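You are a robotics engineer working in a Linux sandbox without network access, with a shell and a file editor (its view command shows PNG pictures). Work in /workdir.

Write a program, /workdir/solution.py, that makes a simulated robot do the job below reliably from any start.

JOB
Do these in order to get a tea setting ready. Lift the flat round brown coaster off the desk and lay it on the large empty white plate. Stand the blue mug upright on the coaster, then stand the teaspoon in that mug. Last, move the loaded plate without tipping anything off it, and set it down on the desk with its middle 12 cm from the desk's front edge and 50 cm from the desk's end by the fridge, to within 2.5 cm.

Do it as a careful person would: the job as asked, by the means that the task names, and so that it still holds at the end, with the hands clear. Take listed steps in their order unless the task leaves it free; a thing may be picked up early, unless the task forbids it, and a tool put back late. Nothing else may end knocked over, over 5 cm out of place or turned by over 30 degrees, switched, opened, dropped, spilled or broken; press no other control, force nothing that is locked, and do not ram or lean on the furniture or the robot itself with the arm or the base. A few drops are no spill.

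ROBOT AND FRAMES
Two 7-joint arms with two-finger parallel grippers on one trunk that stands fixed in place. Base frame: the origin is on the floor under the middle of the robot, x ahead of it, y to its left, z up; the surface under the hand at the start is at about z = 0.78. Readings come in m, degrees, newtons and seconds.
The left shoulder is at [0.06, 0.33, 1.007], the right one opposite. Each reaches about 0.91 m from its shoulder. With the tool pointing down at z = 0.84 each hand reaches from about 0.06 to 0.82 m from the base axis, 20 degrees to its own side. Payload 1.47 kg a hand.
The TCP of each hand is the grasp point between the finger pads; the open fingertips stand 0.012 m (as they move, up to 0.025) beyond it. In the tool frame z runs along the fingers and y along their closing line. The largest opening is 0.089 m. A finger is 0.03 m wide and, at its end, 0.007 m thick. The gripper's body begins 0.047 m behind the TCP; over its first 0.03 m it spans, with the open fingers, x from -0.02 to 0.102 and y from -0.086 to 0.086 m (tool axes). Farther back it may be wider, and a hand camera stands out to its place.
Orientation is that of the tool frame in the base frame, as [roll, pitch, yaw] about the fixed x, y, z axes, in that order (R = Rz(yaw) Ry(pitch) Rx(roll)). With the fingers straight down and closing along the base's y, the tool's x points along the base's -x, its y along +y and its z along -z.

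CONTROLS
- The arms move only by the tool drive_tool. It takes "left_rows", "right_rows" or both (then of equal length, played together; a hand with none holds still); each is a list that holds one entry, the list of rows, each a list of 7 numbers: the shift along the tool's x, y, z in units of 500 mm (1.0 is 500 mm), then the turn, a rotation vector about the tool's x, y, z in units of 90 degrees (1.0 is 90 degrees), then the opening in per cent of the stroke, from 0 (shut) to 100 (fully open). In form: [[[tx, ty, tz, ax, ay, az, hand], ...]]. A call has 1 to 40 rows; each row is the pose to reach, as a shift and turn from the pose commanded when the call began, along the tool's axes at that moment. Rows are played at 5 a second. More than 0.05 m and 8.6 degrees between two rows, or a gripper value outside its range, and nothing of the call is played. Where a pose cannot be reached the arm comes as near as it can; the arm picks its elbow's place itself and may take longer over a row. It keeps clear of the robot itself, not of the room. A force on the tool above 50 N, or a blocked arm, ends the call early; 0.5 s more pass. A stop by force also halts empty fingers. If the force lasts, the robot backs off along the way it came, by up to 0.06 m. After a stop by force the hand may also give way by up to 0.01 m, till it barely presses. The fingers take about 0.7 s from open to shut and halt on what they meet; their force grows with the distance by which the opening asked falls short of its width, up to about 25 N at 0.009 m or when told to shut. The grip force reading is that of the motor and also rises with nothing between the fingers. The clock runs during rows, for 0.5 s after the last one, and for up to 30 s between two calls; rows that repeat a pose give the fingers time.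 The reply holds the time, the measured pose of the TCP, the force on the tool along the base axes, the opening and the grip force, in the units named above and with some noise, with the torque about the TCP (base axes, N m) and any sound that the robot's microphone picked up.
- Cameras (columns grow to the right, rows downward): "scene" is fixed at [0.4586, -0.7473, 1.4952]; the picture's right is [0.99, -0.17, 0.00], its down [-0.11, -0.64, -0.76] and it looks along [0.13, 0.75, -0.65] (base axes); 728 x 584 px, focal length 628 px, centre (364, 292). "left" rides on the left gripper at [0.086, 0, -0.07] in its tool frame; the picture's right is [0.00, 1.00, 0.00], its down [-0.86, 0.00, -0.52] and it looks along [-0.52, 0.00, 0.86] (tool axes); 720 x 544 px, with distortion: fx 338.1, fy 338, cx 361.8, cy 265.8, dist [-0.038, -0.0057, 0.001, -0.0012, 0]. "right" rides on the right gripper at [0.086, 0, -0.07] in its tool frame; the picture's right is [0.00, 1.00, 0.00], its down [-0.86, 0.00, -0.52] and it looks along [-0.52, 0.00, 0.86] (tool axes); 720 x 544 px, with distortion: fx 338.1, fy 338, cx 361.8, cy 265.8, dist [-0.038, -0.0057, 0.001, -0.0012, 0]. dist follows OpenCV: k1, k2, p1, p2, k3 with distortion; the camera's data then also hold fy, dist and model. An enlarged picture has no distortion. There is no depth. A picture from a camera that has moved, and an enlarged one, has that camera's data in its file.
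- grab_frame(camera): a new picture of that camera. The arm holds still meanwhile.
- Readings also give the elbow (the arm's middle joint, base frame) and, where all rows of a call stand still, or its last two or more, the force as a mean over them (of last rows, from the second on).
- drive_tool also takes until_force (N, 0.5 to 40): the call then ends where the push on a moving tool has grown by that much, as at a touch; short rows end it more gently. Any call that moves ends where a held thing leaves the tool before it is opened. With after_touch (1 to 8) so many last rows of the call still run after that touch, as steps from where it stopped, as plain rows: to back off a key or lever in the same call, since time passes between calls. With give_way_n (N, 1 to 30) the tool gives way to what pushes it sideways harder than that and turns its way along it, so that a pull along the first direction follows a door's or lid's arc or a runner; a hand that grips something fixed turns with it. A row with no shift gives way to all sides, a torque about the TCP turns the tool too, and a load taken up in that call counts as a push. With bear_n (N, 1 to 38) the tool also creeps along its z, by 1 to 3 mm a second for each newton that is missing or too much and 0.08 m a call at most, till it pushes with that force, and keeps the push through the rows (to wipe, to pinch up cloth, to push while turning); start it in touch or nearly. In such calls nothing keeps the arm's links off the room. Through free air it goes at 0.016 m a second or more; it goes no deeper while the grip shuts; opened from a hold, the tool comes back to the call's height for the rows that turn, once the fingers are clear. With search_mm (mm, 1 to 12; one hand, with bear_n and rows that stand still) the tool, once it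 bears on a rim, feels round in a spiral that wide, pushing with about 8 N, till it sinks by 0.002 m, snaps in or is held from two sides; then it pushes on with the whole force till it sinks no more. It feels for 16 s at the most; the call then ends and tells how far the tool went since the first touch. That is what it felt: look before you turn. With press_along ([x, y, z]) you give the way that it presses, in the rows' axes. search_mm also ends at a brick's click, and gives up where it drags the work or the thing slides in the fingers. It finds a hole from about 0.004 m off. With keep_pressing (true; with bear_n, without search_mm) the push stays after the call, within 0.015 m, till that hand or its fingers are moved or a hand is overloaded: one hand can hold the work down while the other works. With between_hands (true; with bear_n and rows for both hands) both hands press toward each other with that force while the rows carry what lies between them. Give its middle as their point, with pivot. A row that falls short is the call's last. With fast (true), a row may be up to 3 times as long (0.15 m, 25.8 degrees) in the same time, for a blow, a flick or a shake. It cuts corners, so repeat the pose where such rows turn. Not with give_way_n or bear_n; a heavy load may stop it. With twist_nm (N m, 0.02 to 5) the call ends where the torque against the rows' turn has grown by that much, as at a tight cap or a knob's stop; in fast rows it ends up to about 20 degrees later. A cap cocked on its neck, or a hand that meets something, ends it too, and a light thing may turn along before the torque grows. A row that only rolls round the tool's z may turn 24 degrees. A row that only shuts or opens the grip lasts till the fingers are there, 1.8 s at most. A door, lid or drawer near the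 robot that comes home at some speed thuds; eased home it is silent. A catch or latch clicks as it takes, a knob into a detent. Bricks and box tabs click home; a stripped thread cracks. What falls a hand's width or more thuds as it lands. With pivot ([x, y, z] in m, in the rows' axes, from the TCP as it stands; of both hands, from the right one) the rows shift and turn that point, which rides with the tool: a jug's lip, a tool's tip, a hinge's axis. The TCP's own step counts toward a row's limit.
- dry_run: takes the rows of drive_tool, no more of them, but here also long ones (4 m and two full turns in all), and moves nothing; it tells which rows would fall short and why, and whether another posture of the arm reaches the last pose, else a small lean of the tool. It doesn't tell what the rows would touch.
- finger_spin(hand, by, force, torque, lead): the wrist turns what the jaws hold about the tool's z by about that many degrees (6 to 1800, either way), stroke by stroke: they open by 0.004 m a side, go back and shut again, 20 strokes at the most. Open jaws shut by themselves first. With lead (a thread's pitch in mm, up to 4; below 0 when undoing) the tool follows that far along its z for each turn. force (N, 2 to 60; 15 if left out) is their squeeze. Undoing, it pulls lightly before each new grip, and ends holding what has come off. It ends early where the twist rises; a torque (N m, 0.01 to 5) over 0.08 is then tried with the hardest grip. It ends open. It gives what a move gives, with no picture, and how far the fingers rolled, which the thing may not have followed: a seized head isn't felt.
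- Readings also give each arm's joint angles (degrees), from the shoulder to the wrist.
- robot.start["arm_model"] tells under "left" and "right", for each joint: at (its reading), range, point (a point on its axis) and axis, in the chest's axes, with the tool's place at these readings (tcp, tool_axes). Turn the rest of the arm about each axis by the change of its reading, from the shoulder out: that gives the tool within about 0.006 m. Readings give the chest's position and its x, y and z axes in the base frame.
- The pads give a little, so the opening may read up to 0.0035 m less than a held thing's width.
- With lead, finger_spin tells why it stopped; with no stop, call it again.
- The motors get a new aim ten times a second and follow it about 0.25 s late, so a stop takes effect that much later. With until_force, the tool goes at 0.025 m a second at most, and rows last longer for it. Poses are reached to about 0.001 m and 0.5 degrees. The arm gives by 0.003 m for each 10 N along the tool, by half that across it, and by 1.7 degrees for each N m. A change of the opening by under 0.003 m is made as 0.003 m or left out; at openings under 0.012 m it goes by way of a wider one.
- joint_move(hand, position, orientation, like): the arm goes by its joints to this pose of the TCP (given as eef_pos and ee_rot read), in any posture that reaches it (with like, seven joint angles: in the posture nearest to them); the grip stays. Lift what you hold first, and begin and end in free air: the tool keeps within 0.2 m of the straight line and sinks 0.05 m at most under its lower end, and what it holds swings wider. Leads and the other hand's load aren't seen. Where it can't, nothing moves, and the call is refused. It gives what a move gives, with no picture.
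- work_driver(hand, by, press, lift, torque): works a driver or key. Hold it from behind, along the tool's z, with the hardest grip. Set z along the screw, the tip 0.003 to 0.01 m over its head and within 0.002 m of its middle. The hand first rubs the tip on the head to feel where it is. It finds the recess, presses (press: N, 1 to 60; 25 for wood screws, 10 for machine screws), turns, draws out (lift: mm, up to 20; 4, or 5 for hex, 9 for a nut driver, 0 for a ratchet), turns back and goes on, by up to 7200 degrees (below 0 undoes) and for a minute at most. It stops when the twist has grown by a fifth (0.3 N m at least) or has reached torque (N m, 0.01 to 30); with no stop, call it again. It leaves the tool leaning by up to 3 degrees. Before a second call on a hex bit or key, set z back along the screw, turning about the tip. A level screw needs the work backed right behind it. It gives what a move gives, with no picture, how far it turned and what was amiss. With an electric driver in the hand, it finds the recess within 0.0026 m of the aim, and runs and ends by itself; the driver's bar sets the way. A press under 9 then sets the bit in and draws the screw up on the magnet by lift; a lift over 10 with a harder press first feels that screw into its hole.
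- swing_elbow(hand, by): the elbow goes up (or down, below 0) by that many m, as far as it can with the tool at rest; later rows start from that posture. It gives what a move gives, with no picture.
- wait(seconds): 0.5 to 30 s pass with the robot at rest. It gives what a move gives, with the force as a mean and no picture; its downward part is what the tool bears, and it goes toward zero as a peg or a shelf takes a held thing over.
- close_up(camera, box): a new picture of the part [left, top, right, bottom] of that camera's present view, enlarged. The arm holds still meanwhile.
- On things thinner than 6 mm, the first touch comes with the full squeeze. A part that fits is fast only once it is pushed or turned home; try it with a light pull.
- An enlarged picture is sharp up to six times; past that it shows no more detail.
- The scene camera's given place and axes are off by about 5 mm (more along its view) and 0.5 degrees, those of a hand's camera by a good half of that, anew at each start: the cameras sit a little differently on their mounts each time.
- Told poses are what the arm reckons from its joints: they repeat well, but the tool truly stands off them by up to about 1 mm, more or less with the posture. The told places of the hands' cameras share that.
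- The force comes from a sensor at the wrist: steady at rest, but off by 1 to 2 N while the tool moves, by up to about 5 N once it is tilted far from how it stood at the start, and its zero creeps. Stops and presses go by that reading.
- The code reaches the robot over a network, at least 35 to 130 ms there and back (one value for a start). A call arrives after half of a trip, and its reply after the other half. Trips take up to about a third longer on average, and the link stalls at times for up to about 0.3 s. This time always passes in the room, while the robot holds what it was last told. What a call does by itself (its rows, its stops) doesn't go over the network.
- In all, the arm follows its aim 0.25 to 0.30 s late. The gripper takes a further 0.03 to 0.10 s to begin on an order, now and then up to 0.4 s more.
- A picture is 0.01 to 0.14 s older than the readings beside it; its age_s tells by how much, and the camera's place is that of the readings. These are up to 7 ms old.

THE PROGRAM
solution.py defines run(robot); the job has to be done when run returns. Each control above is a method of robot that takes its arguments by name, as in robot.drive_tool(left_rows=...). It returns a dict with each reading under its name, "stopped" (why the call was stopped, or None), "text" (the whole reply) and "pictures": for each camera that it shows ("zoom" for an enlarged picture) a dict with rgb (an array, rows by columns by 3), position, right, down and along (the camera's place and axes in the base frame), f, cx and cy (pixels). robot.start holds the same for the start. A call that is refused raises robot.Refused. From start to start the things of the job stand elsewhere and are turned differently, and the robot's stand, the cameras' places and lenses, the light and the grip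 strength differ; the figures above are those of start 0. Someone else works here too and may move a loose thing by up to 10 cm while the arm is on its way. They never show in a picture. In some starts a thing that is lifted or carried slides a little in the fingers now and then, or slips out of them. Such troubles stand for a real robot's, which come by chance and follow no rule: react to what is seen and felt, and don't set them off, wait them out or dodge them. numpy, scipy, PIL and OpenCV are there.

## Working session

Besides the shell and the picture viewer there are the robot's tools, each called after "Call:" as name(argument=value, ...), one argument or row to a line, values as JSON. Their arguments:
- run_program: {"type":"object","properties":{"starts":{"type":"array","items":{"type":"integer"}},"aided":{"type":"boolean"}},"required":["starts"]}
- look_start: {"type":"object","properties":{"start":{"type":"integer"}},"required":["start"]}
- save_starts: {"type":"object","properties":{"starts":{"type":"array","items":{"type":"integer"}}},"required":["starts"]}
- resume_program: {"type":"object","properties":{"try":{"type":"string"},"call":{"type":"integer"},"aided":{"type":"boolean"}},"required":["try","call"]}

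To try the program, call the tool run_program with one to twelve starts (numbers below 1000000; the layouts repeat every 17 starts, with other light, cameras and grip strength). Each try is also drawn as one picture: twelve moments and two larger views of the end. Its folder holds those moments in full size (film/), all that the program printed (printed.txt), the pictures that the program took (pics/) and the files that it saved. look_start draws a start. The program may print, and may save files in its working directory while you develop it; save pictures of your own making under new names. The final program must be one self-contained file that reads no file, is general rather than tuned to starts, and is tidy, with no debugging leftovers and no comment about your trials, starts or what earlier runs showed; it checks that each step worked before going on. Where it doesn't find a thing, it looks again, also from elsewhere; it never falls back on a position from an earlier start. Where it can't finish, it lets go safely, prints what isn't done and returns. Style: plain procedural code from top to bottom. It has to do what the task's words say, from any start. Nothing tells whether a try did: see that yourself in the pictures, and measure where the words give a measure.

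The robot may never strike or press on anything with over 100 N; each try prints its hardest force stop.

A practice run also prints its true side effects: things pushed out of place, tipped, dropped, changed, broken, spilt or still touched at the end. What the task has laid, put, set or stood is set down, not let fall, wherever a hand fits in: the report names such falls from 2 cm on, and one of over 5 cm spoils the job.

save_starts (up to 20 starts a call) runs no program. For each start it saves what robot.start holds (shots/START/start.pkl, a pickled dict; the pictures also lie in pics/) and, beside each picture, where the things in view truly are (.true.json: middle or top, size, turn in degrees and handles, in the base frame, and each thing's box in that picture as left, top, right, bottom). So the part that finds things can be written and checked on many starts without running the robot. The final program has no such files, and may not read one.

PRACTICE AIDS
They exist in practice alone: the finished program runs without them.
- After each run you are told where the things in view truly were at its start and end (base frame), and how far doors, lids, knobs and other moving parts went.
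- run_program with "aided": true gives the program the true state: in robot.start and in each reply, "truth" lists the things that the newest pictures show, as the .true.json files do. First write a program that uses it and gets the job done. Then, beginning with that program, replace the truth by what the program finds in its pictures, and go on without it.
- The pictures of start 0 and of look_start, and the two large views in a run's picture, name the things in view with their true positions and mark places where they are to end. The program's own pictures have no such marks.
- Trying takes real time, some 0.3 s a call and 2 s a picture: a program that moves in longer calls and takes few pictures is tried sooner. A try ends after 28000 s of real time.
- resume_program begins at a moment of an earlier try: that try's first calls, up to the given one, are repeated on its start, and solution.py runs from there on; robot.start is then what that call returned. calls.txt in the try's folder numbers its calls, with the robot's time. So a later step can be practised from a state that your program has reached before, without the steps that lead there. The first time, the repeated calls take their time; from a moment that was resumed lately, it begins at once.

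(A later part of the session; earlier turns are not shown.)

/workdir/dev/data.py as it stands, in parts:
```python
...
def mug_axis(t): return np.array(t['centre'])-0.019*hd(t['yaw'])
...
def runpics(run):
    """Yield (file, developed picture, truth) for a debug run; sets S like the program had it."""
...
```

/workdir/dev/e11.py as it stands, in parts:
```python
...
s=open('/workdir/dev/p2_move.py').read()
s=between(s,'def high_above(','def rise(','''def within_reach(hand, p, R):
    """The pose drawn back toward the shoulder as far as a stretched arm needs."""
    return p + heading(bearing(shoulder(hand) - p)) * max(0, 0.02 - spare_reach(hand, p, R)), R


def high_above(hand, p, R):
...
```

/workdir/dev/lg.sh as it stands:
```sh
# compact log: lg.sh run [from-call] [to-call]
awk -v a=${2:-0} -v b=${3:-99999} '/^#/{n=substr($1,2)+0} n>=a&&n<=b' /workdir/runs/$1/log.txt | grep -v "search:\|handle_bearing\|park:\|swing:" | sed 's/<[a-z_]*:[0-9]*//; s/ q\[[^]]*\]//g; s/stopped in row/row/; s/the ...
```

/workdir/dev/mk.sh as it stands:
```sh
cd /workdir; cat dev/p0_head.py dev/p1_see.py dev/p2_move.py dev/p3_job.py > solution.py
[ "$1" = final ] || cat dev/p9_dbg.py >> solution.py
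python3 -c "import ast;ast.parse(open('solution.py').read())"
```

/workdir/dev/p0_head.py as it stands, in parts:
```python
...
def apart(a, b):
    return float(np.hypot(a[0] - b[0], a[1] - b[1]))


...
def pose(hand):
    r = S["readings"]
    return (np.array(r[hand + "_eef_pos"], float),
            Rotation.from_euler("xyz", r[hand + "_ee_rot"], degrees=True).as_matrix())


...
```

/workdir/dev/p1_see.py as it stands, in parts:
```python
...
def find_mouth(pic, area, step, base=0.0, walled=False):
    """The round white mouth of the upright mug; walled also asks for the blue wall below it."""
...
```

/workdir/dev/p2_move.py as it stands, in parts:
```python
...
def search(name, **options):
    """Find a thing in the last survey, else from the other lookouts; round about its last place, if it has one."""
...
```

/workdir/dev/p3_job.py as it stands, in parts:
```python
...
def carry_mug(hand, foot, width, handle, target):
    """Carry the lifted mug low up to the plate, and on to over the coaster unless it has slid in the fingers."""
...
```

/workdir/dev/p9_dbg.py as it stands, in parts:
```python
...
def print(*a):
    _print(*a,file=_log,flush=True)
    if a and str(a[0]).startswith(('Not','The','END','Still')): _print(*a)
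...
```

Call:
resume_program(
  try="037_start4016",
  call=89,
  aided=true,
)

```text
start 4016: the program ran to its end; ended at 115 s after 3 calls; force stops 0; side effects: mug is still touched; picture: runs/041_start4016/film.png
truly, at the start (base frame, m): coaster middle [0.536, 0.283, 0.783], turned 141.0 degrees; side plate middle [0.428, -0.131, 0.79], turned 86.0 degrees; mug middle [0.722, 0.2, 0.827], turned -134.0 degrees; teaspoon middle [0.485, -0.456, 0.787], turned -88.0 degrees; desk top fridge end top [0.69, 0.21, 0.78], turned -90.0 degrees
truly, at the end (base frame, m): coaster middle [0.434, -0.13, 0.789], turned 140.0 degrees; side plate middle [0.428, -0.131, 0.79], turned 86.0 degrees; mug middle [0.422, -0.134, 0.852], turned -179.0 degrees; teaspoon middle [0.485, -0.456, 0.787], turned -88.0 degrees; desk top fridge end top [0.69, 0.21, 0.78], turned -90.0 degrees; top desk drawer middle [0.556, -0.369, 0.672], slid to 0.0 (shut 0.0, open 0.34); blue rag middle [0.743, -0.321, 0.804], its own corners [[0.734, -0.284, 0.783], [0.684, -0.386, 0.783], [0.815, -0.365, 0.786], [0.717, -0.213, 0.783]], 31% lying open; lid middle [0.73, -0.55, 0.978], turned -82.0 degrees; plum drink bottle middle [0.73, -0.55, 0.881], turned -82.0 degrees
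truly, parts that move: top desk drawer slides from 0 (shut) to 340 (open) mm: 0 at the start, 0 to 0 on the way, 0 at the end
{'left_eef_pos': [0.4591, -0.1054, 0.9173], 'left_ee_rot': [-179.9, -20.0, -50.6], 'left_ft_force': [0.0, -0.1, -2.5], 'left_wrist_torque': [0.12, -0.06, 0.0], 'left_opening': 0.0075, 'left_grip_force': 27.6}
wait [0.1, -0.1, -2.5] [0.12, -0.04, 0.0] 0.0075 27.9
[('coaster', [0.434, -0.13, 0.789], 140.0, 0, [0.786, 0.792]), ('side plate', [0.428, -0.131, 0.79], 86.0, 0, [0.78, 0.8]), ('mug', [0.422, -0.134, 0.852], -179.0, 4, [0.8, 0.904])]
```

```bash
cd /workdir && sh dev/mk.sh
```

```text
(no output)
```

Call:
resume_program(
  try="037_start4019",
  call=9,
  aided=true,
)

```text
start 4019: the program ran to its end; ended at 258 s after 161 calls; force stops 0; side effects: coaster was dragged, not carried; picture: runs/042_start4019/film.png
truly, at the start (base frame, m): coaster middle [0.673, 0.167, 0.783], turned 167.0 degrees; side plate middle [0.795, -0.017, 0.79], turned -179.0 degrees; mug middle [0.934, 0.175, 0.827], turned 90.0 degrees; teaspoon middle [0.492, -0.273, 0.787], turned 41.0 degrees; desk top fridge end top [0.74, 0.26, 0.78], turned -90.0 degrees
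truly, at the end (base frame, m): coaster middle [0.629, 0.193, 0.783], turned 167.0 degrees; side plate middle [0.795, -0.017, 0.79], turned -179.0 degrees; mug middle [0.934, 0.175, 0.827], turned 90.0 degrees; teaspoon middle [0.492, -0.273, 0.787], turned 41.0 degrees; desk top fridge end top [0.74, 0.26, 0.78], turned -90.0 degrees; green rag middle [0.503, 0.559, 0.787], its own corners [[0.397, 0.631, 0.783], [0.399, 0.616, 0.79], [0.576, 0.65, 0.79], [0.575, 0.653, 0.783]], 53% lying open
truly, parts that move: wide desk drawer slides from 0 (shut) to 340 (open) mm: 0 at the start, 0 to 0 on the way, 0 at the end; chair seat turns from 0 (shut) to 360 (open) degrees: 0 at the start, 0 to 0 on the way, 0 at the end
Not done: coaster on the plate, mug on the coaster, teaspoon in the mug, plate at its place, setting whole at the end (the coaster would not go onto the plate).
END calls 161 t 257.8
```

```bash
cd /workdir && W=230 sh dev/lg.sh 042_start4019 8 45
```

```text
#11 t26 travel:596 l p[0.6806 0.2374 0.9329] F[0.1 1.1 -0.2] o0.0249 r p[0.6687 0.1052 0.9329] F[-1.4 -1.2 1.1] o0.0249 
   see coaster locate:818 lr #13 [0.677 0.166] 0.98 err [4 -1]
#14 t31 settle_pair:832 l p[0.6819 0.2324 0.8531] F[0.1 1.0 -0.2] o0.0249 r p[0.6711 0.0996 0.8531] F[-1.5 -0.7 1.1] o0.0249 
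   see coaster locate:818 lr #16 [0.678 0.167] 1.00 err [5 -0]
#17 t33 settle_pair:832 l p[0.6833 0.2333 0.8241] F[0.1 0.9 0.0] o0.0249 r p[0.6720 0.1009 0.8235] F[-1.6 -0.8 1.2] o0.0249 
#18 t35 feel_down:547 l p[0.6833 0.2333 0.8087] F[-0.2 1.0 0.4] o0.0249 STOP row 7 (left hand): touch
#19 t37 feel_down:547 r p[0.6729 0.1005 0.8120] F[-1.5 -1.1 1.5] o0.0249 STOP row 6 (right hand): touch
   see coaster locate:818 lr #21 [0.678 0.168] 1.00 err [5 1]
#22 t40 rise:570 l p[0.6833 0.2336 1.0304] F[-0.2 1.0 -0.8] o0.0249 r p[0.6592 0.0913 1.0292] F[-1.6 -0.8 0.9] o0.0249 
#31 t55 travel:596 l p[0.6803 0.2370 0.9327] F[0.2 0.9 0.0] o0.0255 r p[0.6685 0.1044 0.9327] F[-1.5 -0.8 1.4] o0.0249 
   see coaster locate:818 lr #33 [0.676 0.166] 0.99 err [3 -1]
#34 t60 settle_pair:832 l p[0.6818 0.2328 0.8529] F[0.2 0.8 -0.1] o0.0255 r p[0.6706 0.1001 0.8525] F[-1.7 -0.9 1.2] o0.0249 
   see coaster locate:818 lr #36 [0.678 0.167] 1.00 err [5 0]
#37 t63 settle_pair:832 l p[0.6843 0.2333 0.8237] F[0.3 0.8 -0.1] o0.0255 r p[0.6725 0.1001 0.8239] F[-1.6 -0.9 1.0] o0.0249 
#38 t65 feel_down:547 l p[0.6843 0.2337 0.8089] F[0.2 0.6 0.6] o0.0252 STOP row 7 (left hand): touch
#39 t67 feel_down:547 r p[0.6727 0.1000 0.8120] F[-1.5 -0.8 1.6] o0.0249 STOP row 6 (right hand): touch
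   see coaster locate:818 lr #41 [0.678 0.168] 1.00 err [5 1]
#42 t70 rise:570 l p[0.6840 0.2337 1.0295] F[0.2 0.7 -0.4] o0.0255 r p[0.6582 0.0899 1.0299] F[-1.8 -0.7 1.0] o0.0249 
```

```bash
cd /workdir && cat > dev/t38.py <<'EOF'
import glob,re,numpy as np,os
D=[];M=[]
for f in sorted(glob.glob('runs/0[1-4]*/log.txt')):
    L=open(f).read().split('\n'); run=f.split('/')[1]
    for i,l in enumerate(L):
        m=re.match(r'#\d+ t\d+ feel_down:\d+<settle_pair:\d+ l p\[(\S+) (\S+) (\S+)\]',l)
        if m:
            for l2 in L[i+1:i+5]:
                m2=re.match(r'#\d+ t\d+ feel_down:\d+<settle_pair:\d+ r p\[(\S+) (\S+) (\S+)\]',l2)
                if m2: D.append((run,float(m[3])-float(m2[3]),float(m[3]),float(m2[3]),float(m[1]))); break
    on=False; seq=[]
    for l in L:
        if 'carry_mug' in l and not on: on=True; seq=[]
        if on:
            m=re.search(r'T mug \[.*?\] (\S+) tilt (\S+) \[(\S+), (\S+)\]',l)
            if m: seq.append('z%d t%s'%(round((float(m[3])-.78)*1000),m[2]))
            m=re.match(r'#\d+ t\d+ carry_mug.* o(\S+)',l)
            if m: seq.append('o%.1f'%(float(m[1])*1000))
            if 'let_go' in l or 'stand_mug' in l and l.startswith('#'): on=False; M.append((run,seq))
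d=np.array([x[1] for x in D])*1000; print(len(d),'left-right mm: mean %.2f sd %.2f'%(d.mean(),d.std()),np.round(np.percentile(d,[0,1,5,50,95,99,100]),1))
print(sorted({(x[0],round(x[1]*1000,1)) for x in D if abs(x[1])>0.0022}))
print(len(M),'carries')
for run,seq in M:
    zs=[int(s.split()[0][1:]) for s in seq if s[0]=='z']; ts=[int(s.split()[1][1:]) for s in seq if s[0]=='z']
    if len(zs)>1 and (min(zs[1:])<37 or max(ts)>4) or len(zs)<2: print(run,' '.join(seq))
EOF
python3 dev/t38.py
```

```text
Traceback (most recent call last):
  File "/workdir/dev/t38.py", line 18, in <module>
    if m: seq.append('o%.1f'%(float(m[1])*1000))
                              ~~~~~^^^^^^
ValueError: could not convert string to float: 'ne'
```

```bash
cd /workdir && sed -i 's/carry_mug.\* o(\\S+)/carry_mug.*? o(0\\.\\d+)/' dev/t38.py && python3 dev/t38.py
```

```text
203 left-right mm: mean -0.04 sd 1.67 [-7.  -5.9 -3.3  0.   1.1  5.9  6.4]
[('016_start13', 4.8), ('016_start2', -7.0), ('017_start13', -5.5), ('018_start3', 5.8), ('019_start1', -3.3), ('019_start15', -3.9), ('022_start100', 6.4), ('022_start102', 4.6), ('022_start105', -5.8), ('023_start208', -5.9), ('024_start229', -6.5), ('028_start226', 6.4), ('028_start235', 5.9), ('031_start303', 5.5), ('042_start4019', -3.4), ('042_start4019', -3.3), ('042_start4019', -3.2), ('042_start4019', -3.1)]
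302 carries
015_start1 z35 t0 o9.9
015_start1 o9.9
015_start1 z34 t0 o9.9
015_start1 z12 t0
016_start0 z27 t2 o6.4
016_start0 z11 t2
016_start12 z33 t1 o8.8
016_start12 z12 t1
016_start13 z29 t5 o8.9
016_start13 z11 t4
016_start2 z27 t1 o5.9
016_start2 z12 t0
016_start3 z34 t1 o9.1
016_start3 z12 t1
016_start7 z29 t3 o8.0
016_start7 z10 t2
017_start0 z28 t3 o7.3
017_start0 z10 t2
017_start12 z34 t1 o9.6
017_start12 z12 t1
017_start13 z31 t2 o9.1
017_start13 z11 t2
017_start7 z32 t1 o8.0
017_start7 z12 t0
018_start2 z34 t0 o9.2
018_start2 z12 t0
018_start3 z34 t1 o9.1
018_start3 z12 t0
018_start4 z34 t1 o9.2
018_start4 z12 t0
018_start5 z28 t4 o9.2
018_start5 z9 t3
018_start6 z34 t1 o9.2
018_start6 z12 t1
018_start8 z32 t1 o8.3
018_start8 z12 t1
019_start1 z35 t0 o9.9
019_start1 z12 t0
019_start10 z35 t0 o9.5
019_start10 z12 t0
019_start11 z33 t2 o9.2
019_start11 z33 t2 o9.2
019_start11 z11 t1
019_start14 z34 t1 o8.6
019_start14 z12 t1
019_start15 z30 t1 o7.6
019_start15 z12 t0
019_start16 z33 t1 o9.2
019_start16 z12 t1
019_start9 z34 t1 o9.2
019_start9 z12 t0
021_start5 z-35 t63 o0.0
022_start100 z42 t1 o9.5
022_start100 z43 t1 o9.2
022_start100 z12 t0
022_start101 z43 t0 o10.0
022_start101 z43 t1 o10.0
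022_start101 z12 t0
022_start102 z36 t2 o4.8
022_start102 z-1 t1
022_start102 z43 t0 o10.0
022_start102 z43 t0 o10.0
022_start102 z12 t0
022_start103 z41 t2 o9.1
022_start103 z40 t2 o9.1
022_start103 z10 t2
022_start104 z42 t1 o9.2
022_start104 z43 t1 o9.2
022_start104 z42 t1 o9.2
022_start104 z12 t1
022_start105 z43 t0 o9.2
022_start105 z43 t0 o9.2
022_start105 z12 t0
022_start106 z33 t7 o8.8
022_start106 z33 t7 o8.8
022_start106 z7 t7
022_start106 z44 t1 o10.0
022_start106 z44 t1 o10.0
022_start106 z12 t0
022_start107 z42 t1 o9.3
022_start107 z42 t1 o9.3
022_start107 z12 t1
022_start108 z43 t1 o9.5
022_start108 z43 t1 o9.5
022_start108 z12 t1
022_start109 z38 t2 o8.1
022_start109 z38 t2 o8.1
022_start109 o8.1
022_start109 o8.1
022_start109 z10 t2
022_start110 z40 t2 o8.0
022_start110 z40 t2 o8.0
022_start110 z10 t2
022_start111 z43 t1 o9.1
022_start111 z44 t0 o9.1
022_start111 z12 t0
023_start106 z43 t1 o9.2
023_start106 z44 t1 o9.2
023_start106 z12 t0
023_start123 z31 t9 o8.4
023_start123 z26 t12 o7.9
023_start123 z3 t12
023_start123 z43 t1 o9.6
023_start123 z36 t5 o8.9
023_start123 z8 t5
023_start207 z43 t0 o9.3
023_start207 z44 t0 o9.3
023_start207 z12 t0
023_start208 z43 t0 o9.6
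023_start208 z43 t0 o9.6
023_start208 z12 t0
023_start211 z40 t2 o8.4
023_start211 z40 t2 o8.4
023_start211 z11 t1
023_start213 z44 t0 o9.2
023_start213 z44 t0 o9.2
023_start213 z12 t0
023_start214 z43 t0 o10.0
023_start214 z43 t0 o10.0
023_start214 z12 t0
023_start215 z41 t2 o9.5
023_start215 z41 t2 o9.5
023_start215 z11 t2
023_start216 z44 t0 o9.7
023_start216 z43 t0 o9.7
023_start216 z12 t0
023_start217 z42 t1 o10.0
023_start217 z42 t1 o10.0
023_start217 z12 t1
023_start218 z43 t2 o7.9
023_start218 z42 t2 o7.9
023_start218 z12 t1
023_start219 z42 t1 o9.7
023_start219 z42 t1 o9.7
023_start219 z12 t1
024_start207 z44 t0 o9.3
024_start207 z45 t0 o9.3
024_start207 z12 t0
024_start221 z27 t6 o5.9
024_start221 z26 t6 o5.9
024_start221 z8 t5
024_start222 z43 t0 o10.7
024_start222 z44 t0 o10.7
024_start222 z12 t0
024_start223 z35 t1 o5.9
024_start223 z0 t0
024_start223 z34 t4 o8.6
024_start223 z34 t4 o8.6
024_start223 z11 t4
024_start224 z43 t1 o9.1
024_start224 z37 t4 o8.4
024_start224 z11 t4
024_start226 z42 t1 o10.4
024_start226 z42 t1 o10.4
024_start226 z11 t1
024_start227 z43 t1 o9.2
024_start227 z43 t0 o9.2
024_start227 z12 t0
024_start229 z43 t1 o8.5
024_start229 z42 t1 o8.5
024_start229 z11 t1
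024_start237 z43 t1 o10.1
024_start237 z43 t1 o10.1
024_start237 z12 t1
024_start241 z42 t1 o9.6
024_start241 z39 t3 o8.9
024_start241 z12 t3
024_start245 z37 t3 o7.9
024_start245 z42 t2 o7.9
024_start245 z42 t2 o7.9
024_start245 z12 t2
024_start246 z41 t2 o8.5
024_start246 z42 t2 o8.5
024_start246 z11 t2
025_start226 z42 t1 o9.9
025_start226 z42 t1 o9.9
025_start226 z8 t4
025_start230 z43 t1 o9.2
025_start230 z43 t1 o9.2
025_start230 z12 t0
025_start233 z38 t3 o9.0
025_start233 z39 t3 o9.0
025_start233 z12 t3
025_start235 z41 t2 o7.9
025_start235 z42 t1 o7.9
025_start235 z12 t1
026_start226 z41 t1 o9.9
026_start226 z41 t1 o9.9
026_start226 z11 t1
026_start230 z44 t0 o8.8
026_start230 z39 t4 o8.4
026_start230 z10 t3
026_start233 z44 t1 o9.6
026_start233 z43 t1 o9.6
026_start233 z12 t0
026_start235 z42 t1 o7.9
026_start235 z42 t1 o7.9
026_start235 z12 t1
027_start226 z34 t4 o9.1
027_start226 z34 t4 o9.1
027_start226 z9 t4
027_start230 z42 t1 o10.1
027_start230 z42 t1 o9.7
027_start230 z12 t0
027_start233 z44 t0 o9.6
027_start233 z44 t0 o9.6
027_start233 z12 t0
027_start235 z43 t1 o8.4
027_start235 z42 t1 o8.4
027_start235 z12 t1
028_start226 z34 t5 o9.6
028_start226 z34 t5 o9.6
028_start226 z8 t5
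028_start230 z42 t1 o9.2
028_start230 z42 t1 o9.2
028_start230 z12 t1
028_start233 z38 t5 o9.3
028_start233 z38 t5 o9.3
028_start233 z11 t4
028_start235 z42 t1 o8.4
028_start235 z42 t1 o8.4
028_start235 z12 t1
029_start230 z43 t1 o9.2
029_start230 z43 t1 o9.2
029_start230 z12 t1
029_start233 z43 t1 o9.6
029_start233 z43 t1 o9.6
029_start233 z12 t1
029_start250 z43 t1 o9.9
029_start250 z43 t1 o9.9
029_start250 z12 t1
029_start253 z42 t1 o10.1
029_start253 z43 t1 o10.1
029_start253 z12 t0
029_start257 z44 t0 o10.0
029_start257 z44 t0 o10.0
029_start257 z12 t0
029_start262 z39 t2 o8.0
029_start262 z39 t2 o8.0
029_start262 z11 t1
030_start233 z44 t0 o9.6
030_start233 z44 t0 o9.6
030_start233 z12 t0
030_start250 z32 t2 o6.8
030_start250 z0 t1
030_start250 z43 t1 o10.4
030_start250 z37 t5 o9.6
030_start250 z11 t5
030_start267 z43 t1 o9.6
030_start267 z43 t1 o9.6
030_start267 z12 t0
030_start271 z43 t0 o9.9
030_start271 z44 t0 o9.9
030_start271 z12 t0
031_start300 z42 t1 o9.2
031_start300 z42 t1 o9.2
031_start300 z11 t1
031_start301 z43 t0 o9.5
031_start301 z43 t0 o9.5
031_start301 z12 t0
031_start302 z43 t1 o9.9
031_start302 z43 t1 o9.9
031_start302 z12 t0
031_start303 z41 t2 o8.1
031_start303 z41 t2 o8.1
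031_start303 z12 t1
031_start304 z43 t0 o9.9
031_start304 z36 t1 o6.3
031_start304 z12 t0
031_start305 z43 t1 o9.9
031_start305 z43 t1 o9.9
031_start305 z12 t1
031_start306 z38 t4 o8.0
031_start306 z38 t4 o8.0
031_start306 z10 t3
031_start307 z44 t0 o9.5
031_start307 z35 t4 o8.8
031_start307 z9 t3
031_start308 z43 t0 o9.6
031_start308 z44 t0 o9.6
031_start308 z12 t0
031_start309 z42 t1 o9.2
031_start309 z43 t1 o9.2
031_start309 z12 t0
031_start310 z44 t1 o9.4
031_start310 z43 t1 o9.4
031_start310 z12 t1
031_start311 z44 t0 o10.0
031_start311 z44 t0 o10.0
031_start311 z12 t0
034_start1004 z41 t2 o9.2
034_start1004 z40 t2 o9.2
034_start1004 z10 t2
034_start1012 z40 t3 o9.2
034_start1012 z39 t3 o9.2
034_start1012 z10 t3
034_start2421 z38 t3 o8.3
034_start2421 z38 t3 o8.3
034_start2421 z10 t3
035_start2421 z40 t2 o8.3
035_start2421 z40 t2 o8.3
035_start2421 z11 t2
```

```bash
cd /workdir && cat > solution.py <<'EOF'
import numpy as np
from scipy.spatial.transform import Rotation
def run(robot):
    r=robot.start
    for h in('right','left'):
        R=Rotation.from_euler('xyz',r[h+'_ee_rot'],degrees=True).as_matrix(); out=[]
        for dz in (0.0,0.003,-0.002,-0.001,-0.001,-0.001,-0.001,-0.001,0.004):
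            row=[*(R.T@[0,0,dz]/0.5).tolist(),0,0,0,28.1]
            r=robot.drive_tool(**{h+'_rows':[[row]*3]}); out.append((r[h+'_eef_pos'][2],r[h+'_mean force'][2]))
        print(h,r[h+'_ee_rot'],r[h+'_joint angles'],out)
EOF
python3 - <<'EOF'
import glob,re,numpy as np,collections
A=collections.defaultdict(list)
for f in sorted(glob.glob('/workdir/runs/0[2-4]*/log.txt')):
    L=open(f).read().split('\n'); run=f.split('/')[-2]
    for i,l in enumerate(L):
        m=re.match(r'#\d+ t\d+ feel_down:\d+<settle_pair:\d+ l p\[(\S+) (\S+) (\S+)\]',l)
        if m:
            for l2 in L[i+1:i+5]:
                m2=re.match(r'#\d+ t\d+ feel_down:\d+<settle_pair:\d+ r p\[(\S+) (\S+) (\S+)\]',l2)
                if m2 and float(m[3])>0.806: A[int(run.split('start')[1])%17].append('%.0f/%.0f'%((float(m[3])-.8079)*1e3,(float(m2[3])-.8079)*1e3)); break
for k in sorted(A): print(k,' '.join(A[k]))
EOF
```

```text
0 8/4 2/4 4/5 3/3 3/3 4/4 3/4 5/5
1 3/2 4/4 4/3 5/5 3/2 4/4 3/2 4/4
2 2/3 4/4 3/3 5/4 3/3 3/2 5/4
3 3/8 3/3 4/4 3/3 5/4 3/3 4/4 3/3 5/4 3/3 4/4 3/2 4/4
4 3/3 4/4 5/5 3/3 5/4 4/3 5/5 2/8 3/2 4/4 3/3 5/5
5 3/2 3/3 4/5 3/2 3/2 3/2 3/2 9/2 3/2 3/3 4/5
6 3/3 5/4 3/3 4/4
7 3/3 5/5 3/3 5/4 2/3 4/4 3/2 3/3 4/3 6/4 4/3 4/3 4/3 6/4 1/4 1/4 1/4 1/4 1/4 1/4 1/4
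8 3/2 5/4 3/9 3/3 4/5 3/3 4/5
9 3/3 4/5 2/1 4/4 3/3 3/3 2/3 3/3 2/3 3/3 3/3 3/3 3/3 5/5
10 3/3 5/5
11 3/3 4/5 3/3 5/4
12 3/2 5/3 2/2 2/2 2/2 2/2 2/2 3/3 2/2 3/3 3/2 2/3 4/4
13 2/3 4/4 3/3 5/5
14 3/3 5/5 3/3 3/3 3/3 9/3 3/3 9/3 3/4 5/5
15 9/3 3/3 5/4 3/3 5/5 2/3 3/3 4/4
16 3/3 4/5 3/4 4/5 3/3 3/2 5/4
```

Call:
resume_program(
  try="037_start4019",
  call=22,
  aided=true,
)

```text
start 4019: the program ran to its end; ended at 56 s after 18 calls; force stops 0; side effects: none; picture: runs/043_start4019/film.png
truly, at the start (base frame, m): coaster middle [0.673, 0.167, 0.783], turned 167.0 degrees; side plate middle [0.795, -0.017, 0.79], turned -179.0 degrees; mug middle [0.934, 0.175, 0.827], turned 90.0 degrees; teaspoon middle [0.492, -0.273, 0.787], turned 41.0 degrees; desk top fridge end top [0.74, 0.26, 0.78], turned -90.0 degrees
truly, at the end (base frame, m): coaster middle [0.673, 0.167, 0.783], turned 167.0 degrees; side plate middle [0.795, -0.017, 0.79], turned -179.0 degrees; mug middle [0.934, 0.175, 0.827], turned 90.0 degrees; teaspoon middle [0.492, -0.273, 0.787], turned 41.0 degrees; desk top fridge end top [0.74, 0.26, 0.78], turned -90.0 degrees; wide desk drawer middle [0.602, 0.274, 0.67], slid to 0.0 (shut 0.0, open 0.34); green rag middle [0.503, 0.559, 0.787], its own corners [[0.397, 0.631, 0.783], [0.399, 0.616, 0.79], [0.576, 0.65, 0.79], [0.575, 0.653, 0.783]], 53% lying open; blue rag middle [0.793, -0.271, 0.804], its own corners [[0.784, -0.234, 0.783], [0.734, -0.336, 0.783], [0.865, -0.315, 0.786], [0.767, -0.163, 0.783]], 31% lying open; chair seat middle [0.499, 0.332, 0.461], turned to 0.0 degrees (shut 0.0, open 360.0); top desk drawer middle [0.606, -0.319, 0.672], slid to 0.0 (shut 0.0, open 0.34)
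truly, parts that move: wide desk drawer slides from 0 (shut) to 340 (open) mm: 0 at the start, 0 to 0 on the way, 0 at the end; chair seat turns from 0 (shut) to 360 (open) degrees: 0 at the start, 0 to 0 on the way, 0 at the end; top desk drawer slides from 0 (shut) to 340 (open) mm: 0 at the start, 0 to 0 on the way, 0 at the end
right [-152.0, 0.0, -5.1] [27.2, 56.4, 4.6, 64.2, 26.8, 46.3, 17.8] [(0.812, 1.27), (0.815, 1.17), (0.813, 1.08), (0.8119, 1.14), (0.8118, 2.57), (0.8117, 4.52), (0.8114, 5.82), (0.8113, 6.87), (0.8118, 2.99)]
left [152.0, 0.0, -5.0] [-1.8, 43.7, 2.7, 83.1, 30.5, 59.7, -22.0] [(0.8087, 0.42), (0.811, -0.27), (0.8091, -0.22), (0.8088, 0.93), (0.8082, 2.97), (0.8082, 2.97), (0.8071, 4.23), (0.8064, 4.2), (0.8086, 2.48)]
```

```bash
cd /workdir && sh dev/mk.sh final && cat > dev/t39.py <<'EOF'
import sys,glob,re,os,pickle,numpy as np,cv2,time
sys.path.insert(0,'/workdir')
from solution import *
exec(open('/workdir/dev/data.py').read())
from multiprocessing import Pool
BASES=np.arange(0.054,0.008,-0.002)
def one(run):
    out=[]
    log=open(f'/workdir/runs/{run}/log.txt').read()
    ns={int(m) for m in re.findall(r'see mug carry_mug\S* \w+ #(\d+)',log)}
    for name,n,get,T in runpics(run):
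        if n not in ns: continue
        pic=get(); t=T['mug']; c=mug_axis(t); hand=name.split('_')[1]; p,R=pose(hand)
        if apart(p,c)>0.12: continue
        t0=time.time()
        hits=[find_mouth(pic,(c[0]-.03,c[0]+.03,c[1]-.03,c[1]+.03),0.0012,b) for b in BASES]
        out.append((run,name,c,t['tilt'],t['foot_top_z'][0]-0.78,np.array([h['score'] for h in hits]),np.array([h['at'] for h in hits]),np.degrees(np.arccos(-R[2,2])),time.time()-t0))
    return out
runs=[os.path.basename(os.path.dirname(f)) for f in sorted(glob.glob('/workdir/runs/0[23]*/dbg.pkl')) if f.split('/')[3]>='022']
with Pool(2) as p: R=sum(p.map(one,runs),[])
pickle.dump(R,open('/workdir/dev/held.pkl','wb'))
E=[]
for run,name,c,tilt,foot,sc,ats,ht,dt in R:
    k=sc.argmax(); true=c[2]-0.78-0.0475; E.append((BASES[k]-true,sc[k],apart(ats[k],c)))
    if foot<0.037 or abs(BASES[k]-true)>0.005 or sc[k]<0.55: print(run,name,'hand tilt %.0f mug tilt %d lowest %.0f base true %.0f seen %.0f score %.2f (at 44: %.2f) off %.0f'%(ht,tilt,foot*1e3,true*1e3,BASES[k]*1e3,sc[k],sc[5],1e3*E[-1][2]))
E=np.array(E); print(len(E),'err mm',np.percentile(E[:,0]*1e3,[0,5,50,95,100]).round(1),'score',np.percentile(E[:,1],[0,5,50]).round(2),'time',np.mean([r[-1] for r in R]))
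EOF
OMP_NUM_THREADS=1 timeout 560 python3 dev/t39.py
```

```text
022_start102 087_left hand tilt 60 mug tilt 2 lowest 36 base true 37 seen 32 score 0.84 (at 44: 0.80) off 1
022_start102 115_left hand tilt 20 mug tilt 0 lowest 43 base true 43 seen 34 score 0.86 (at 44: 0.78) off 2
022_start102 118_left hand tilt 20 mug tilt 0 lowest 43 base true 43 seen 32 score 0.87 (at 44: 0.80) off 4
022_start103 064_left hand tilt 20 mug tilt 2 lowest 41 base true 43 seen 38 score 0.88 (at 44: 0.81) off 11
022_start105 088_left hand tilt 20 mug tilt 0 lowest 43 base true 43 seen 54 score 0.83 (at 44: 0.75) off 3
022_start105 091_left hand tilt 20 mug tilt 0 lowest 43 base true 43 seen 54 score 0.84 (at 44: 0.73) off 3
022_start106 065_left hand tilt 20 mug tilt 7 lowest 33 base true 40 seen 32 score 0.89 (at 44: 0.80) off 13
022_start106 068_left hand tilt 20 mug tilt 7 lowest 33 base true 40 seen 34 score 0.88 (at 44: 0.83) off 12
022_start106 100_right hand tilt 20 mug tilt 1 lowest 44 base true 44 seen 36 score 0.89 (at 44: 0.83) off 5
022_start106 103_right hand tilt 20 mug tilt 1 lowest 44 base true 44 seen 34 score 0.89 (at 44: 0.83) off 6
022_start107 068_left hand tilt 20 mug tilt 1 lowest 42 base true 43 seen 32 score 0.89 (at 44: 0.80) off 7
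022_start107 071_left hand tilt 20 mug tilt 1 lowest 42 base true 43 seen 32 score 0.89 (at 44: 0.79) off 7
022_start109 065_left hand tilt 60 mug tilt 2 lowest 38 base true 41 seen 30 score 0.80 (at 44: 0.76) off 9
022_start109 068_left hand tilt 60 mug tilt 2 lowest 38 base true 40 seen 30 score 0.81 (at 44: 0.76) off 10
022_start109 071_left hand tilt 60 mug tilt 2 lowest 38 base true 40 seen 30 score 0.81 (at 44: 0.76) off 10
022_start109 075_left hand tilt 60 mug tilt 2 lowest 38 base true 40 seen 30 score 0.81 (at 44: 0.76) off 10
023_start123 065_left hand tilt 20 mug tilt 9 lowest 31 base true 40 seen 28 score 0.90 (at 44: 0.75) off 13
023_start123 068_left hand tilt 20 mug tilt 12 lowest 26 base true 38 seen 26 score 0.88 (at 44: 0.74) off 16
023_start123 100_right hand tilt 20 mug tilt 1 lowest 43 base true 43 seen 32 score 0.87 (at 44: 0.83) off 5
023_start123 103_right hand tilt 20 mug tilt 5 lowest 36 base true 41 seen 30 score 0.89 (at 44: 0.77) off 9
023_start207 063_left hand tilt 20 mug tilt 0 lowest 43 base true 43 seen 38 score 0.88 (at 44: 0.85) off 6
023_start207 066_left hand tilt 20 mug tilt 0 lowest 44 base true 44 seen 38 score 0.88 (at 44: 0.84) off 5
023_start208 092_left hand tilt 20 mug tilt 0 lowest 43 base true 43 seen 34 score 0.89 (at 44: 0.82) off 7
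023_start208 095_left hand tilt 20 mug tilt 0 lowest 43 base true 43 seen 34 score 0.89 (at 44: 0.81) off 8
023_start215 063_left hand tilt 20 mug tilt 2 lowest 41 base true 42 seen 48 score 0.87 (at 44: 0.86) off 5
023_start216 065_left hand tilt 35 mug tilt 0 lowest 44 base true 44 seen 38 score 0.84 (at 44: 0.83) off 2
023_start218 068_left hand tilt 60 mug tilt 2 lowest 43 base true 44 seen 26 score 0.86 (at 44: 0.73) off 7
023_start218 071_left hand tilt 60 mug tilt 2 lowest 42 base true 43 seen 26 score 0.85 (at 44: 0.78) off 7
024_start221 092_left hand tilt 60 mug tilt 6 lowest 27 base true 33 seen 36 score 0.83 (at 44: 0.80) off 7
024_start221 095_left hand tilt 60 mug tilt 6 lowest 26 base true 33 seen 36 score 0.84 (at 44: 0.81) off 8
024_start223 066_left hand tilt 50 mug tilt 1 lowest 35 base true 36 seen 40 score 0.78 (at 44: 0.77) off 2
024_start223 094_left hand tilt 20 mug tilt 4 lowest 34 base true 38 seen 28 score 0.89 (at 44: 0.78) off 7
024_start223 098_left hand tilt 20 mug tilt 4 lowest 34 base true 38 seen 32 score 0.89 (at 44: 0.78) off 4
024_start224 067_left hand tilt 20 mug tilt 4 lowest 37 base true 41 seen 42 score 0.89 (at 44: 0.87) off 5
024_start245 129_left hand tilt 60 mug tilt 2 lowest 42 base true 43 seen 52 score 0.74 (at 44: 0.70) off 4
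024_start245 132_left hand tilt 60 mug tilt 2 lowest 42 base true 43 seen 54 score 0.75 (at 44: 0.72) off 4
024_start246 064_left hand tilt 60 mug tilt 2 lowest 41 base true 43 seen 32 score 0.83 (at 44: 0.76) off 7
024_start246 067_left hand tilt 60 mug tilt 2 lowest 42 base true 44 seen 32 score 0.84 (at 44: 0.78) off 6
026_start230 105_left hand tilt 20 mug tilt 4 lowest 39 base true 42 seen 36 score 0.81 (at 44: 0.74) off 8
026_start235 067_left hand tilt 60 mug tilt 1 lowest 42 base true 43 seen 38 score 0.87 (at 44: 0.80) off 4
026_start235 070_left hand tilt 60 mug tilt 1 lowest 42 base true 43 seen 38 score 0.87 (at 44: 0.83) off 3
027_start226 068_left hand tilt 35 mug tilt 4 lowest 34 base true 39 seen 38 score 0.87 (at 44: 0.84) off 4
027_start226 071_left hand tilt 35 mug tilt 4 lowest 34 base true 39 seen 38 score 0.88 (at 44: 0.85) off 4
027_start235 068_left hand tilt 60 mug tilt 1 lowest 43 base true 44 seen 38 score 0.87 (at 44: 0.80) off 3
027_start235 071_left hand tilt 60 mug tilt 1 lowest 42 base true 44 seen 38 score 0.87 (at 44: 0.83) off 2
028_start226 113_left hand tilt 35 mug tilt 5 lowest 34 base true 39 seen 40 score 0.87 (at 44: 0.85) off 5
028_start226 117_left hand tilt 35 mug tilt 5 lowest 34 base true 39 seen 40 score 0.87 (at 44: 0.85) off 5
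028_start233 079_left hand tilt 35 mug tilt 5 lowest 38 base true 43 seen 34 score 0.86 (at 44: 0.85) off 6
028_start233 082_left hand tilt 35 mug tilt 5 lowest 38 base true 43 seen 32 score 0.86 (at 44: 0.84) off 7
028_start235 092_left hand tilt 60 mug tilt 1 lowest 42 base true 43 seen 38 score 0.86 (at 44: 0.80) off 3
028_start235 095_left hand tilt 60 mug tilt 1 lowest 42 base true 43 seen 38 score 0.87 (at 44: 0.83) off 4
029_start230 070_left hand tilt 20 mug tilt 1 lowest 43 base true 43 seen 38 score 0.78 (at 44: 0.77) off 6
029_start253 065_right hand tilt 50 mug tilt 1 lowest 42 base true 42 seen 34 score 0.81 (at 44: 0.79) off 3
029_start253 068_right hand tilt 50 mug tilt 1 lowest 43 base true 43 seen 36 score 0.81 (at 44: 0.78) off 2
030_start250 066_left hand tilt 35 mug tilt 2 lowest 32 base true 34 seen 34 score 0.85 (at 44: 0.81) off 5
030_start250 098_left hand tilt 35 mug tilt 5 lowest 37 base true 42 seen 34 score 0.86 (at 44: 0.82) off 4
030_start271 077_right hand tilt 50 mug tilt 0 lowest 43 base true 43 seen 34 score 0.78 (at 44: 0.78) off 7
030_start271 080_right hand tilt 50 mug tilt 0 lowest 44 base true 43 seen 36 score 0.80 (at 44: 0.78) off 6
031_start304 067_right hand tilt 50 mug tilt 1 lowest 36 base true 37 seen 36 score 0.81 (at 44: 0.78) off 4
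031_start307 082_left hand tilt 35 mug tilt 4 lowest 35 base true 39 seen 32 score 0.82 (at 44: 0.77) off 7
031_start309 065_left hand tilt 20 mug tilt 1 lowest 42 base true 43 seen 34 score 0.88 (at 44: 0.77) off 1
031_start309 068_left hand tilt 20 mug tilt 1 lowest 43 base true 43 seen 36 score 0.88 (at 44: 0.78) off 3
031_start311 068_left hand tilt 35 mug tilt 0 lowest 44 base true 44 seen 36 score 0.85 (at 44: 0.84) off 2
031_start311 071_left hand tilt 35 mug tilt 0 lowest 44 base true 44 seen 36 score 0.86 (at 44: 0.84) off 3
034_start1004 079_left hand tilt 20 mug tilt 2 lowest 41 base true 43 seen 38 score 0.88 (at 44: 0.79) off 8
034_start1004 083_left hand tilt 20 mug tilt 2 lowest 40 base true 42 seen 36 score 0.88 (at 44: 0.78) off 8
158 err mm [-18.5 -11.5  -1.5   4.5  10.5] score [0.74 0.79 0.85] time 0.22200468672981746
```

```bash
cd /workdir && cat > dev/t40.py <<'EOF'
import glob,re,numpy as np,collections,sys
lo=sys.argv[1] if len(sys.argv)>1 else '022'
D=collections.defaultdict(list); SC=collections.defaultdict(list); N=collections.Counter(); X=collections.defaultdict(list)
for f in sorted(glob.glob('runs/*/log.txt')):
    run=f.split('/')[1]
    if run<lo: continue
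    last={}; L=open(f).read().split('\n'); k=collections.Counter(); prev=''
    for i,l in enumerate(L):
        m=re.match(r"   see (.+?) (\w+):\d+<?(\w*)\S* ([lrs]+) #\d+ (?:NONE|\[\S+ \S+\] (\S+) ?(?:err \[(\S+) (\S+)\])?)",l)
        if m:
            name,fn,up,cams=m[1].replace(' at hand',''),m[2],m[3],m[4]
            if fn=='handle_bearing': continue
            k[fn]=k[fn]+1 if prev==fn+name or fn in('carry_mug','drift') and prev.startswith(('carry_mug','drift')) else 1; prev=fn+name
            key=(name,fn,min(k[fn],4))
            if m[5] is None: N[key]+=1; continue
            SC[key].append((float(m[5]),run))
            if m[6]:
                e=np.array([float(m[6]),float(m[7])])
                if name in last and fn not in('search','carry_mug'): D[key].append((round(float(np.linalg.norm(e-last[name]))),run))
                last[name]=e
        m=re.match(r'#\d+ t\d+ feel_down:\d+<take_spoon\S* \w p\[\S+ \S+ (\S+)\]',l)
        if m: X['spoon touch mm'].append((round((float(m[1])-0.78-0.025)*1e3,1),run))
        m=re.match(r'   choose streak_in_mug (\S+)',l)
        if m: X['streak'].append((round(float(m[1]),3),run))
for key in sorted(SC):
    s=sorted(SC[key]); d=sorted(D[key])
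    print('%-42s n%4d none%3d score min %s p5 %.2f | step mm p95 %s top %s'%(key,len(s),N[key],[x[0] for x in s[:3]],s[len(s)//20][0],d[int(len(d)*.95)][0] if d else '',[x[0] for x in d[-4:]]))
t=sorted(X['spoon touch mm']); print('spoon touch',t[:2],t[len(t)//2],[x[0] for x in t[-12:]])
t=sorted(x[0] for x in X['streak']); print('streak',[x for x in t if 0.09<x<0.2])
EOF
python3 dev/t40.py 023
```

```text
('coaster', 'locate', 1)                   n  81 none  0 score min [0.97, 0.98, 0.99] p5 1.00 | step mm p95 5 top [5, 5, 6, 7]
('coaster', 'locate', 2)                   n  81 none  0 score min [0.44, 0.89, 0.9] p5 0.95 | step mm p95 3 top [3, 3, 4, 17]
('coaster', 'locate', 3)                   n  77 none  3 score min [0.49, 0.75, 0.78] p5 0.80 | step mm p95 3 top [3, 4, 6, 14]
('coaster', 'search', 1)                   n 152 none  0 score min [0.71, 1.0, 1.0] p5 1.00 | step mm p95  top []
('coaster', 'search', 2)                   n 152 none  0 score min [0.63, 0.94, 0.95] p5 0.97 | step mm p95  top []
('coaster', 'slide', 1)                    n   7 none  2 score min [0.93, 0.95, 1.0] p5 0.93 | step mm p95 5 top [2, 4, 4, 5]
('coaster', 'spot', 1)                     n  18 none  0 score min [1.0, 1.0, 1.0] p5 1.00 | step mm p95 6 top [4, 5, 6, 6]
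('coaster', 'spot', 2)                     n  14 none  0 score min [0.99, 1.0, 1.0] p5 0.99 | step mm p95 3 top [2, 3, 3, 3]
('coaster', 'spot', 3)                     n   5 none  0 score min [1.0, 1.0, 1.0] p5 1.00 | step mm p95 1 top [0, 1, 1, 1]
('coaster', 'stand_mug', 1)                n  75 none  0 score min [0.97, 0.98, 0.98] p5 0.98 | step mm p95 5 top [5, 5, 5, 5]
('fallen teaspoon', 'find_fallen_spoon', 1) n  33 none 43 score min [0.59, 0.6, 0.62] p5 0.60 | step mm p95 34 top [14, 24, 34, 37]
('fallen teaspoon', 'stand_spoon', 1)      n  75 none 13 score min [0.58, 0.59, 0.59] p5 0.59 | step mm p95 6 top [6, 6, 6, 14]
('mug', 'carry_mug', 2)                    n  65 none  0 score min [0.69, 0.73, 0.75] p5 0.76 | step mm p95  top []
('mug', 'carry_mug', 3)                    n  63 none  0 score min [0.7, 0.73, 0.75] p5 0.76 | step mm p95  top []
('mug', 'drift', 1)                        n  46 none  0 score min [0.61, 0.62, 0.63] p5 0.63 | step mm p95 4 top [4, 4, 4, 6]
('mug', 'find_standing_mug', 1)            n  63 none  0 score min [0.64, 0.65, 0.65] p5 0.65 | step mm p95 11 top [11, 12, 17, 33]
('mug', 'insert_spoon', 1)                 n  63 none  0 score min [0.65, 0.65, 0.66] p5 0.66 | step mm p95 13 top [13, 15, 16, 19]
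('mug', 'inspect_setting', 1)              n 461 none  0 score min [0.69, 0.69, 0.69] p5 0.71 | step mm p95 9 top [15, 18, 22, 32]
('mug', 'search', 1)                       n 228 none  0 score min [0.39, 0.39, 0.4] p5 0.45 | step mm p95  top []
('mug', 'search', 2)                       n 228 none  0 score min [0.55, 0.57, 0.57] p5 0.62 | step mm p95  top []
('mug', 'spot', 1)                         n  71 none  0 score min [0.46, 0.47, 0.63] p5 0.64 | step mm p95 10 top [10, 10, 10, 18]
('mug', 'spot', 2)                         n  45 none  0 score min [0.63, 0.65, 0.66] p5 0.66 | step mm p95 21 top [21, 21, 21, 21]
('mug', 'spot', 3)                         n  41 none  0 score min [0.64, 0.65, 0.66] p5 0.66 | step mm p95 20 top [19, 20, 21, 22]
('mug', 'spot', 4)                         n  65 none  5 score min [0.56, 0.62, 0.63] p5 0.63 | step mm p95 10 top [10, 11, 15, 16]
('mug', 'take_mug', 1)                     n  76 none  0 score min [0.78, 0.78, 0.78] p5 0.79 | step mm p95 15 top [15, 15, 15, 16]
('mug', 'take_mug', 2)                     n  71 none  5 score min [0.74, 0.78, 0.79] p5 0.79 | step mm p95 4 top [4, 5, 5, 6]
('mug', 'take_mug', 3)                     n  69 none  1 score min [0.71, 0.75, 0.77] p5 0.77 | step mm p95 4 top [4, 4, 5, 5]
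('mug', 'take_mug', 4)                     n  68 none  0 score min [0.72, 0.74, 0.75] p5 0.77 | step mm p95 5 top [5, 5, 5, 6]
("mug's wall", 'locate', 1)                n  39 none  0 score min [0.64, 0.64, 0.65] p5 0.64 | step mm p95  top []
("mug's wall", 'locate', 2)                n  39 none  0 score min [0.66, 0.66, 0.73] p5 0.66 | step mm p95  top []
('plate', 'carry_coaster', 1)              n  62 none  0 score min [0.48, 0.6, 0.64] p5 0.65 | step mm p95 6 top [6, 6, 6, 7]
('plate', 'carry_coaster', 2)              n  62 none  0 score min [0.63, 0.65, 0.67] p5 0.67 | step mm p95 2 top [2, 4, 4, 4]
('plate', 'carry_coaster', 3)              n  18 none  0 score min [0.64, 0.67, 0.71] p5 0.64 | step mm p95 6 top [3, 3, 3, 6]
('plate', 'carry_mug', 1)                  n  66 none  0 score min [0.64, 0.77, 0.78] p5 0.79 | step mm p95  top []
('plate', 'drift', 1)                      n  62 none  0 score min [0.77, 0.78, 0.78] p5 0.83 | step mm p95 2 top [2, 2, 3, 3]
('plate', 'drift', 2)                      n  62 none  0 score min [0.52, 0.54, 0.54] p5 0.54 | step mm p95 3 top [3, 3, 4, 4]
('plate', 'drift', 3)                      n   3 none  0 score min [0.58, 0.61, 0.62] p5 0.58 | step mm p95 4 top [3, 4, 4]
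('plate', 'drift', 4)                      n   1 none  0 score min [0.61] p5 0.61 | step mm p95 3 top [3]
('plate', 'inspect_setting', 1)            n 461 none  0 score min [0.44, 0.46, 0.52] p5 0.59 | step mm p95 6 top [7, 7, 8, 10]
('plate', 'locate', 1)                     n  39 none  0 score min [0.5, 0.5, 0.51] p5 0.50 | step mm p95 9 top [8, 9, 9, 11]
('plate', 'search', 1)                     n 751 none  0 score min [0.49, 0.49, 0.49] p5 0.60 | step mm p95  top []
('plate', 'search', 2)                     n 751 none  0 score min [0.48, 0.49, 0.49] p5 0.58 | step mm p95  top []
('plate', 'spot', 1)                       n  71 none  1 score min [0.49, 0.55, 0.56] p5 0.61 | step mm p95 9 top [9, 10, 10, 17]
('plate', 'spot', 2)                       n  63 none  1 score min [0.51, 0.53, 0.58] p5 0.59 | step mm p95 6 top [6, 7, 8, 18]
('plate', 'spot', 3)                       n  54 none  1 score min [0.63, 0.64, 0.69] p5 0.69 | step mm p95 6 top [6, 6, 6, 8]
('plate', 'spot', 4)                       n   6 none  1 score min [0.87, 0.88, 0.88] p5 0.87 | step mm p95 6 top [1, 1, 4, 6]
('teaspoon', 'search', 1)                  n 132 none  9 score min [0.67, 0.71, 0.73] p5 0.76 | step mm p95  top []
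('teaspoon', 'search', 2)                  n 132 none  9 score min [0.62, 0.69, 0.69] p5 0.74 | step mm p95  top []
('teaspoon', 'spot', 1)                    n  12 none  0 score min [0.77, 0.78, 0.91] p5 0.77 | step mm p95 8 top [6, 7, 7, 8]
('teaspoon', 'spot', 2)                    n  12 none  0 score min [0.75, 0.82, 0.89] p5 0.75 | step mm p95 3 top [2, 2, 3, 3]
('teaspoon', 'spot', 3)                    n  12 none  0 score min [0.86, 0.87, 0.88] p5 0.86 | step mm p95 8 top [7, 8, 8, 8]
('teaspoon', 'spot', 4)                    n  12 none  0 score min [0.81, 0.82, 0.83] p5 0.81 | step mm p95 6 top [2, 2, 3, 6]
('teaspoon', 'take_spoon', 1)              n 132 none  0 score min [0.62, 0.62, 0.63] p5 0.63 | step mm p95 9 top [9, 9, 11, 14]
('teaspoon', 'take_spoon', 2)              n 129 none  3 score min [0.6, 0.6, 0.6] p5 0.61 | step mm p95 4 top [4, 4, 5, 6]
spoon touch [(-0.5, '025_start233'), (-0.5, '028_start233')] (0.3, '029_start230') [0.6, 0.6, 0.7, 0.7, 0.8, 0.8, 0.8, 0.8, 0.9, 1.0, 1.1, 1.5]
streak [0.091, 0.091, 0.091, 0.091, 0.091, 0.091, 0.091, 0.091, 0.091, 0.091, 0.092, 0.092, 0.092, 0.092, 0.092, 0.092, 0.092, 0.092, 0.092, 0.093, 0.093, 0.093, 0.093, 0.093, 0.093, 0.093, 0.093, 0.093, 0.093, 0.093, 0.094, 0.094, 0.094, 0.094, 0.094, 0.094, 0.094, 0.095, 0.095, 0.095, 0.095, 0.095, 0.095, 0.095, 0.095, 0.095, 0.096, 0.096, 0.096, 0.096, 0.096, 0.096, 0.096, 0.096, 0.096, 0.096, 0.097, 0.097, 0.097, 0.097, 0.098, 0.098, 0.099, 0.099, 0.099, 0.099, 0.099, 0.1, 0.1, 0.1, 0.1, 0.1, 0.1, 0.101, 0.102, 0.102, 0.103, 0.103, 0.103, 0.103, 0.105, 0.106, 0.106, 0.107, 0.109, 0.111, 0.159, 0.161, 0.17, 0.176, 0.178, 0.18, 0.186, 0.188, 0.189, 0.19, 0.19, 0.194, 0.196, 0.197, 0.197, 0.198, 0.199, 0.199]
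```

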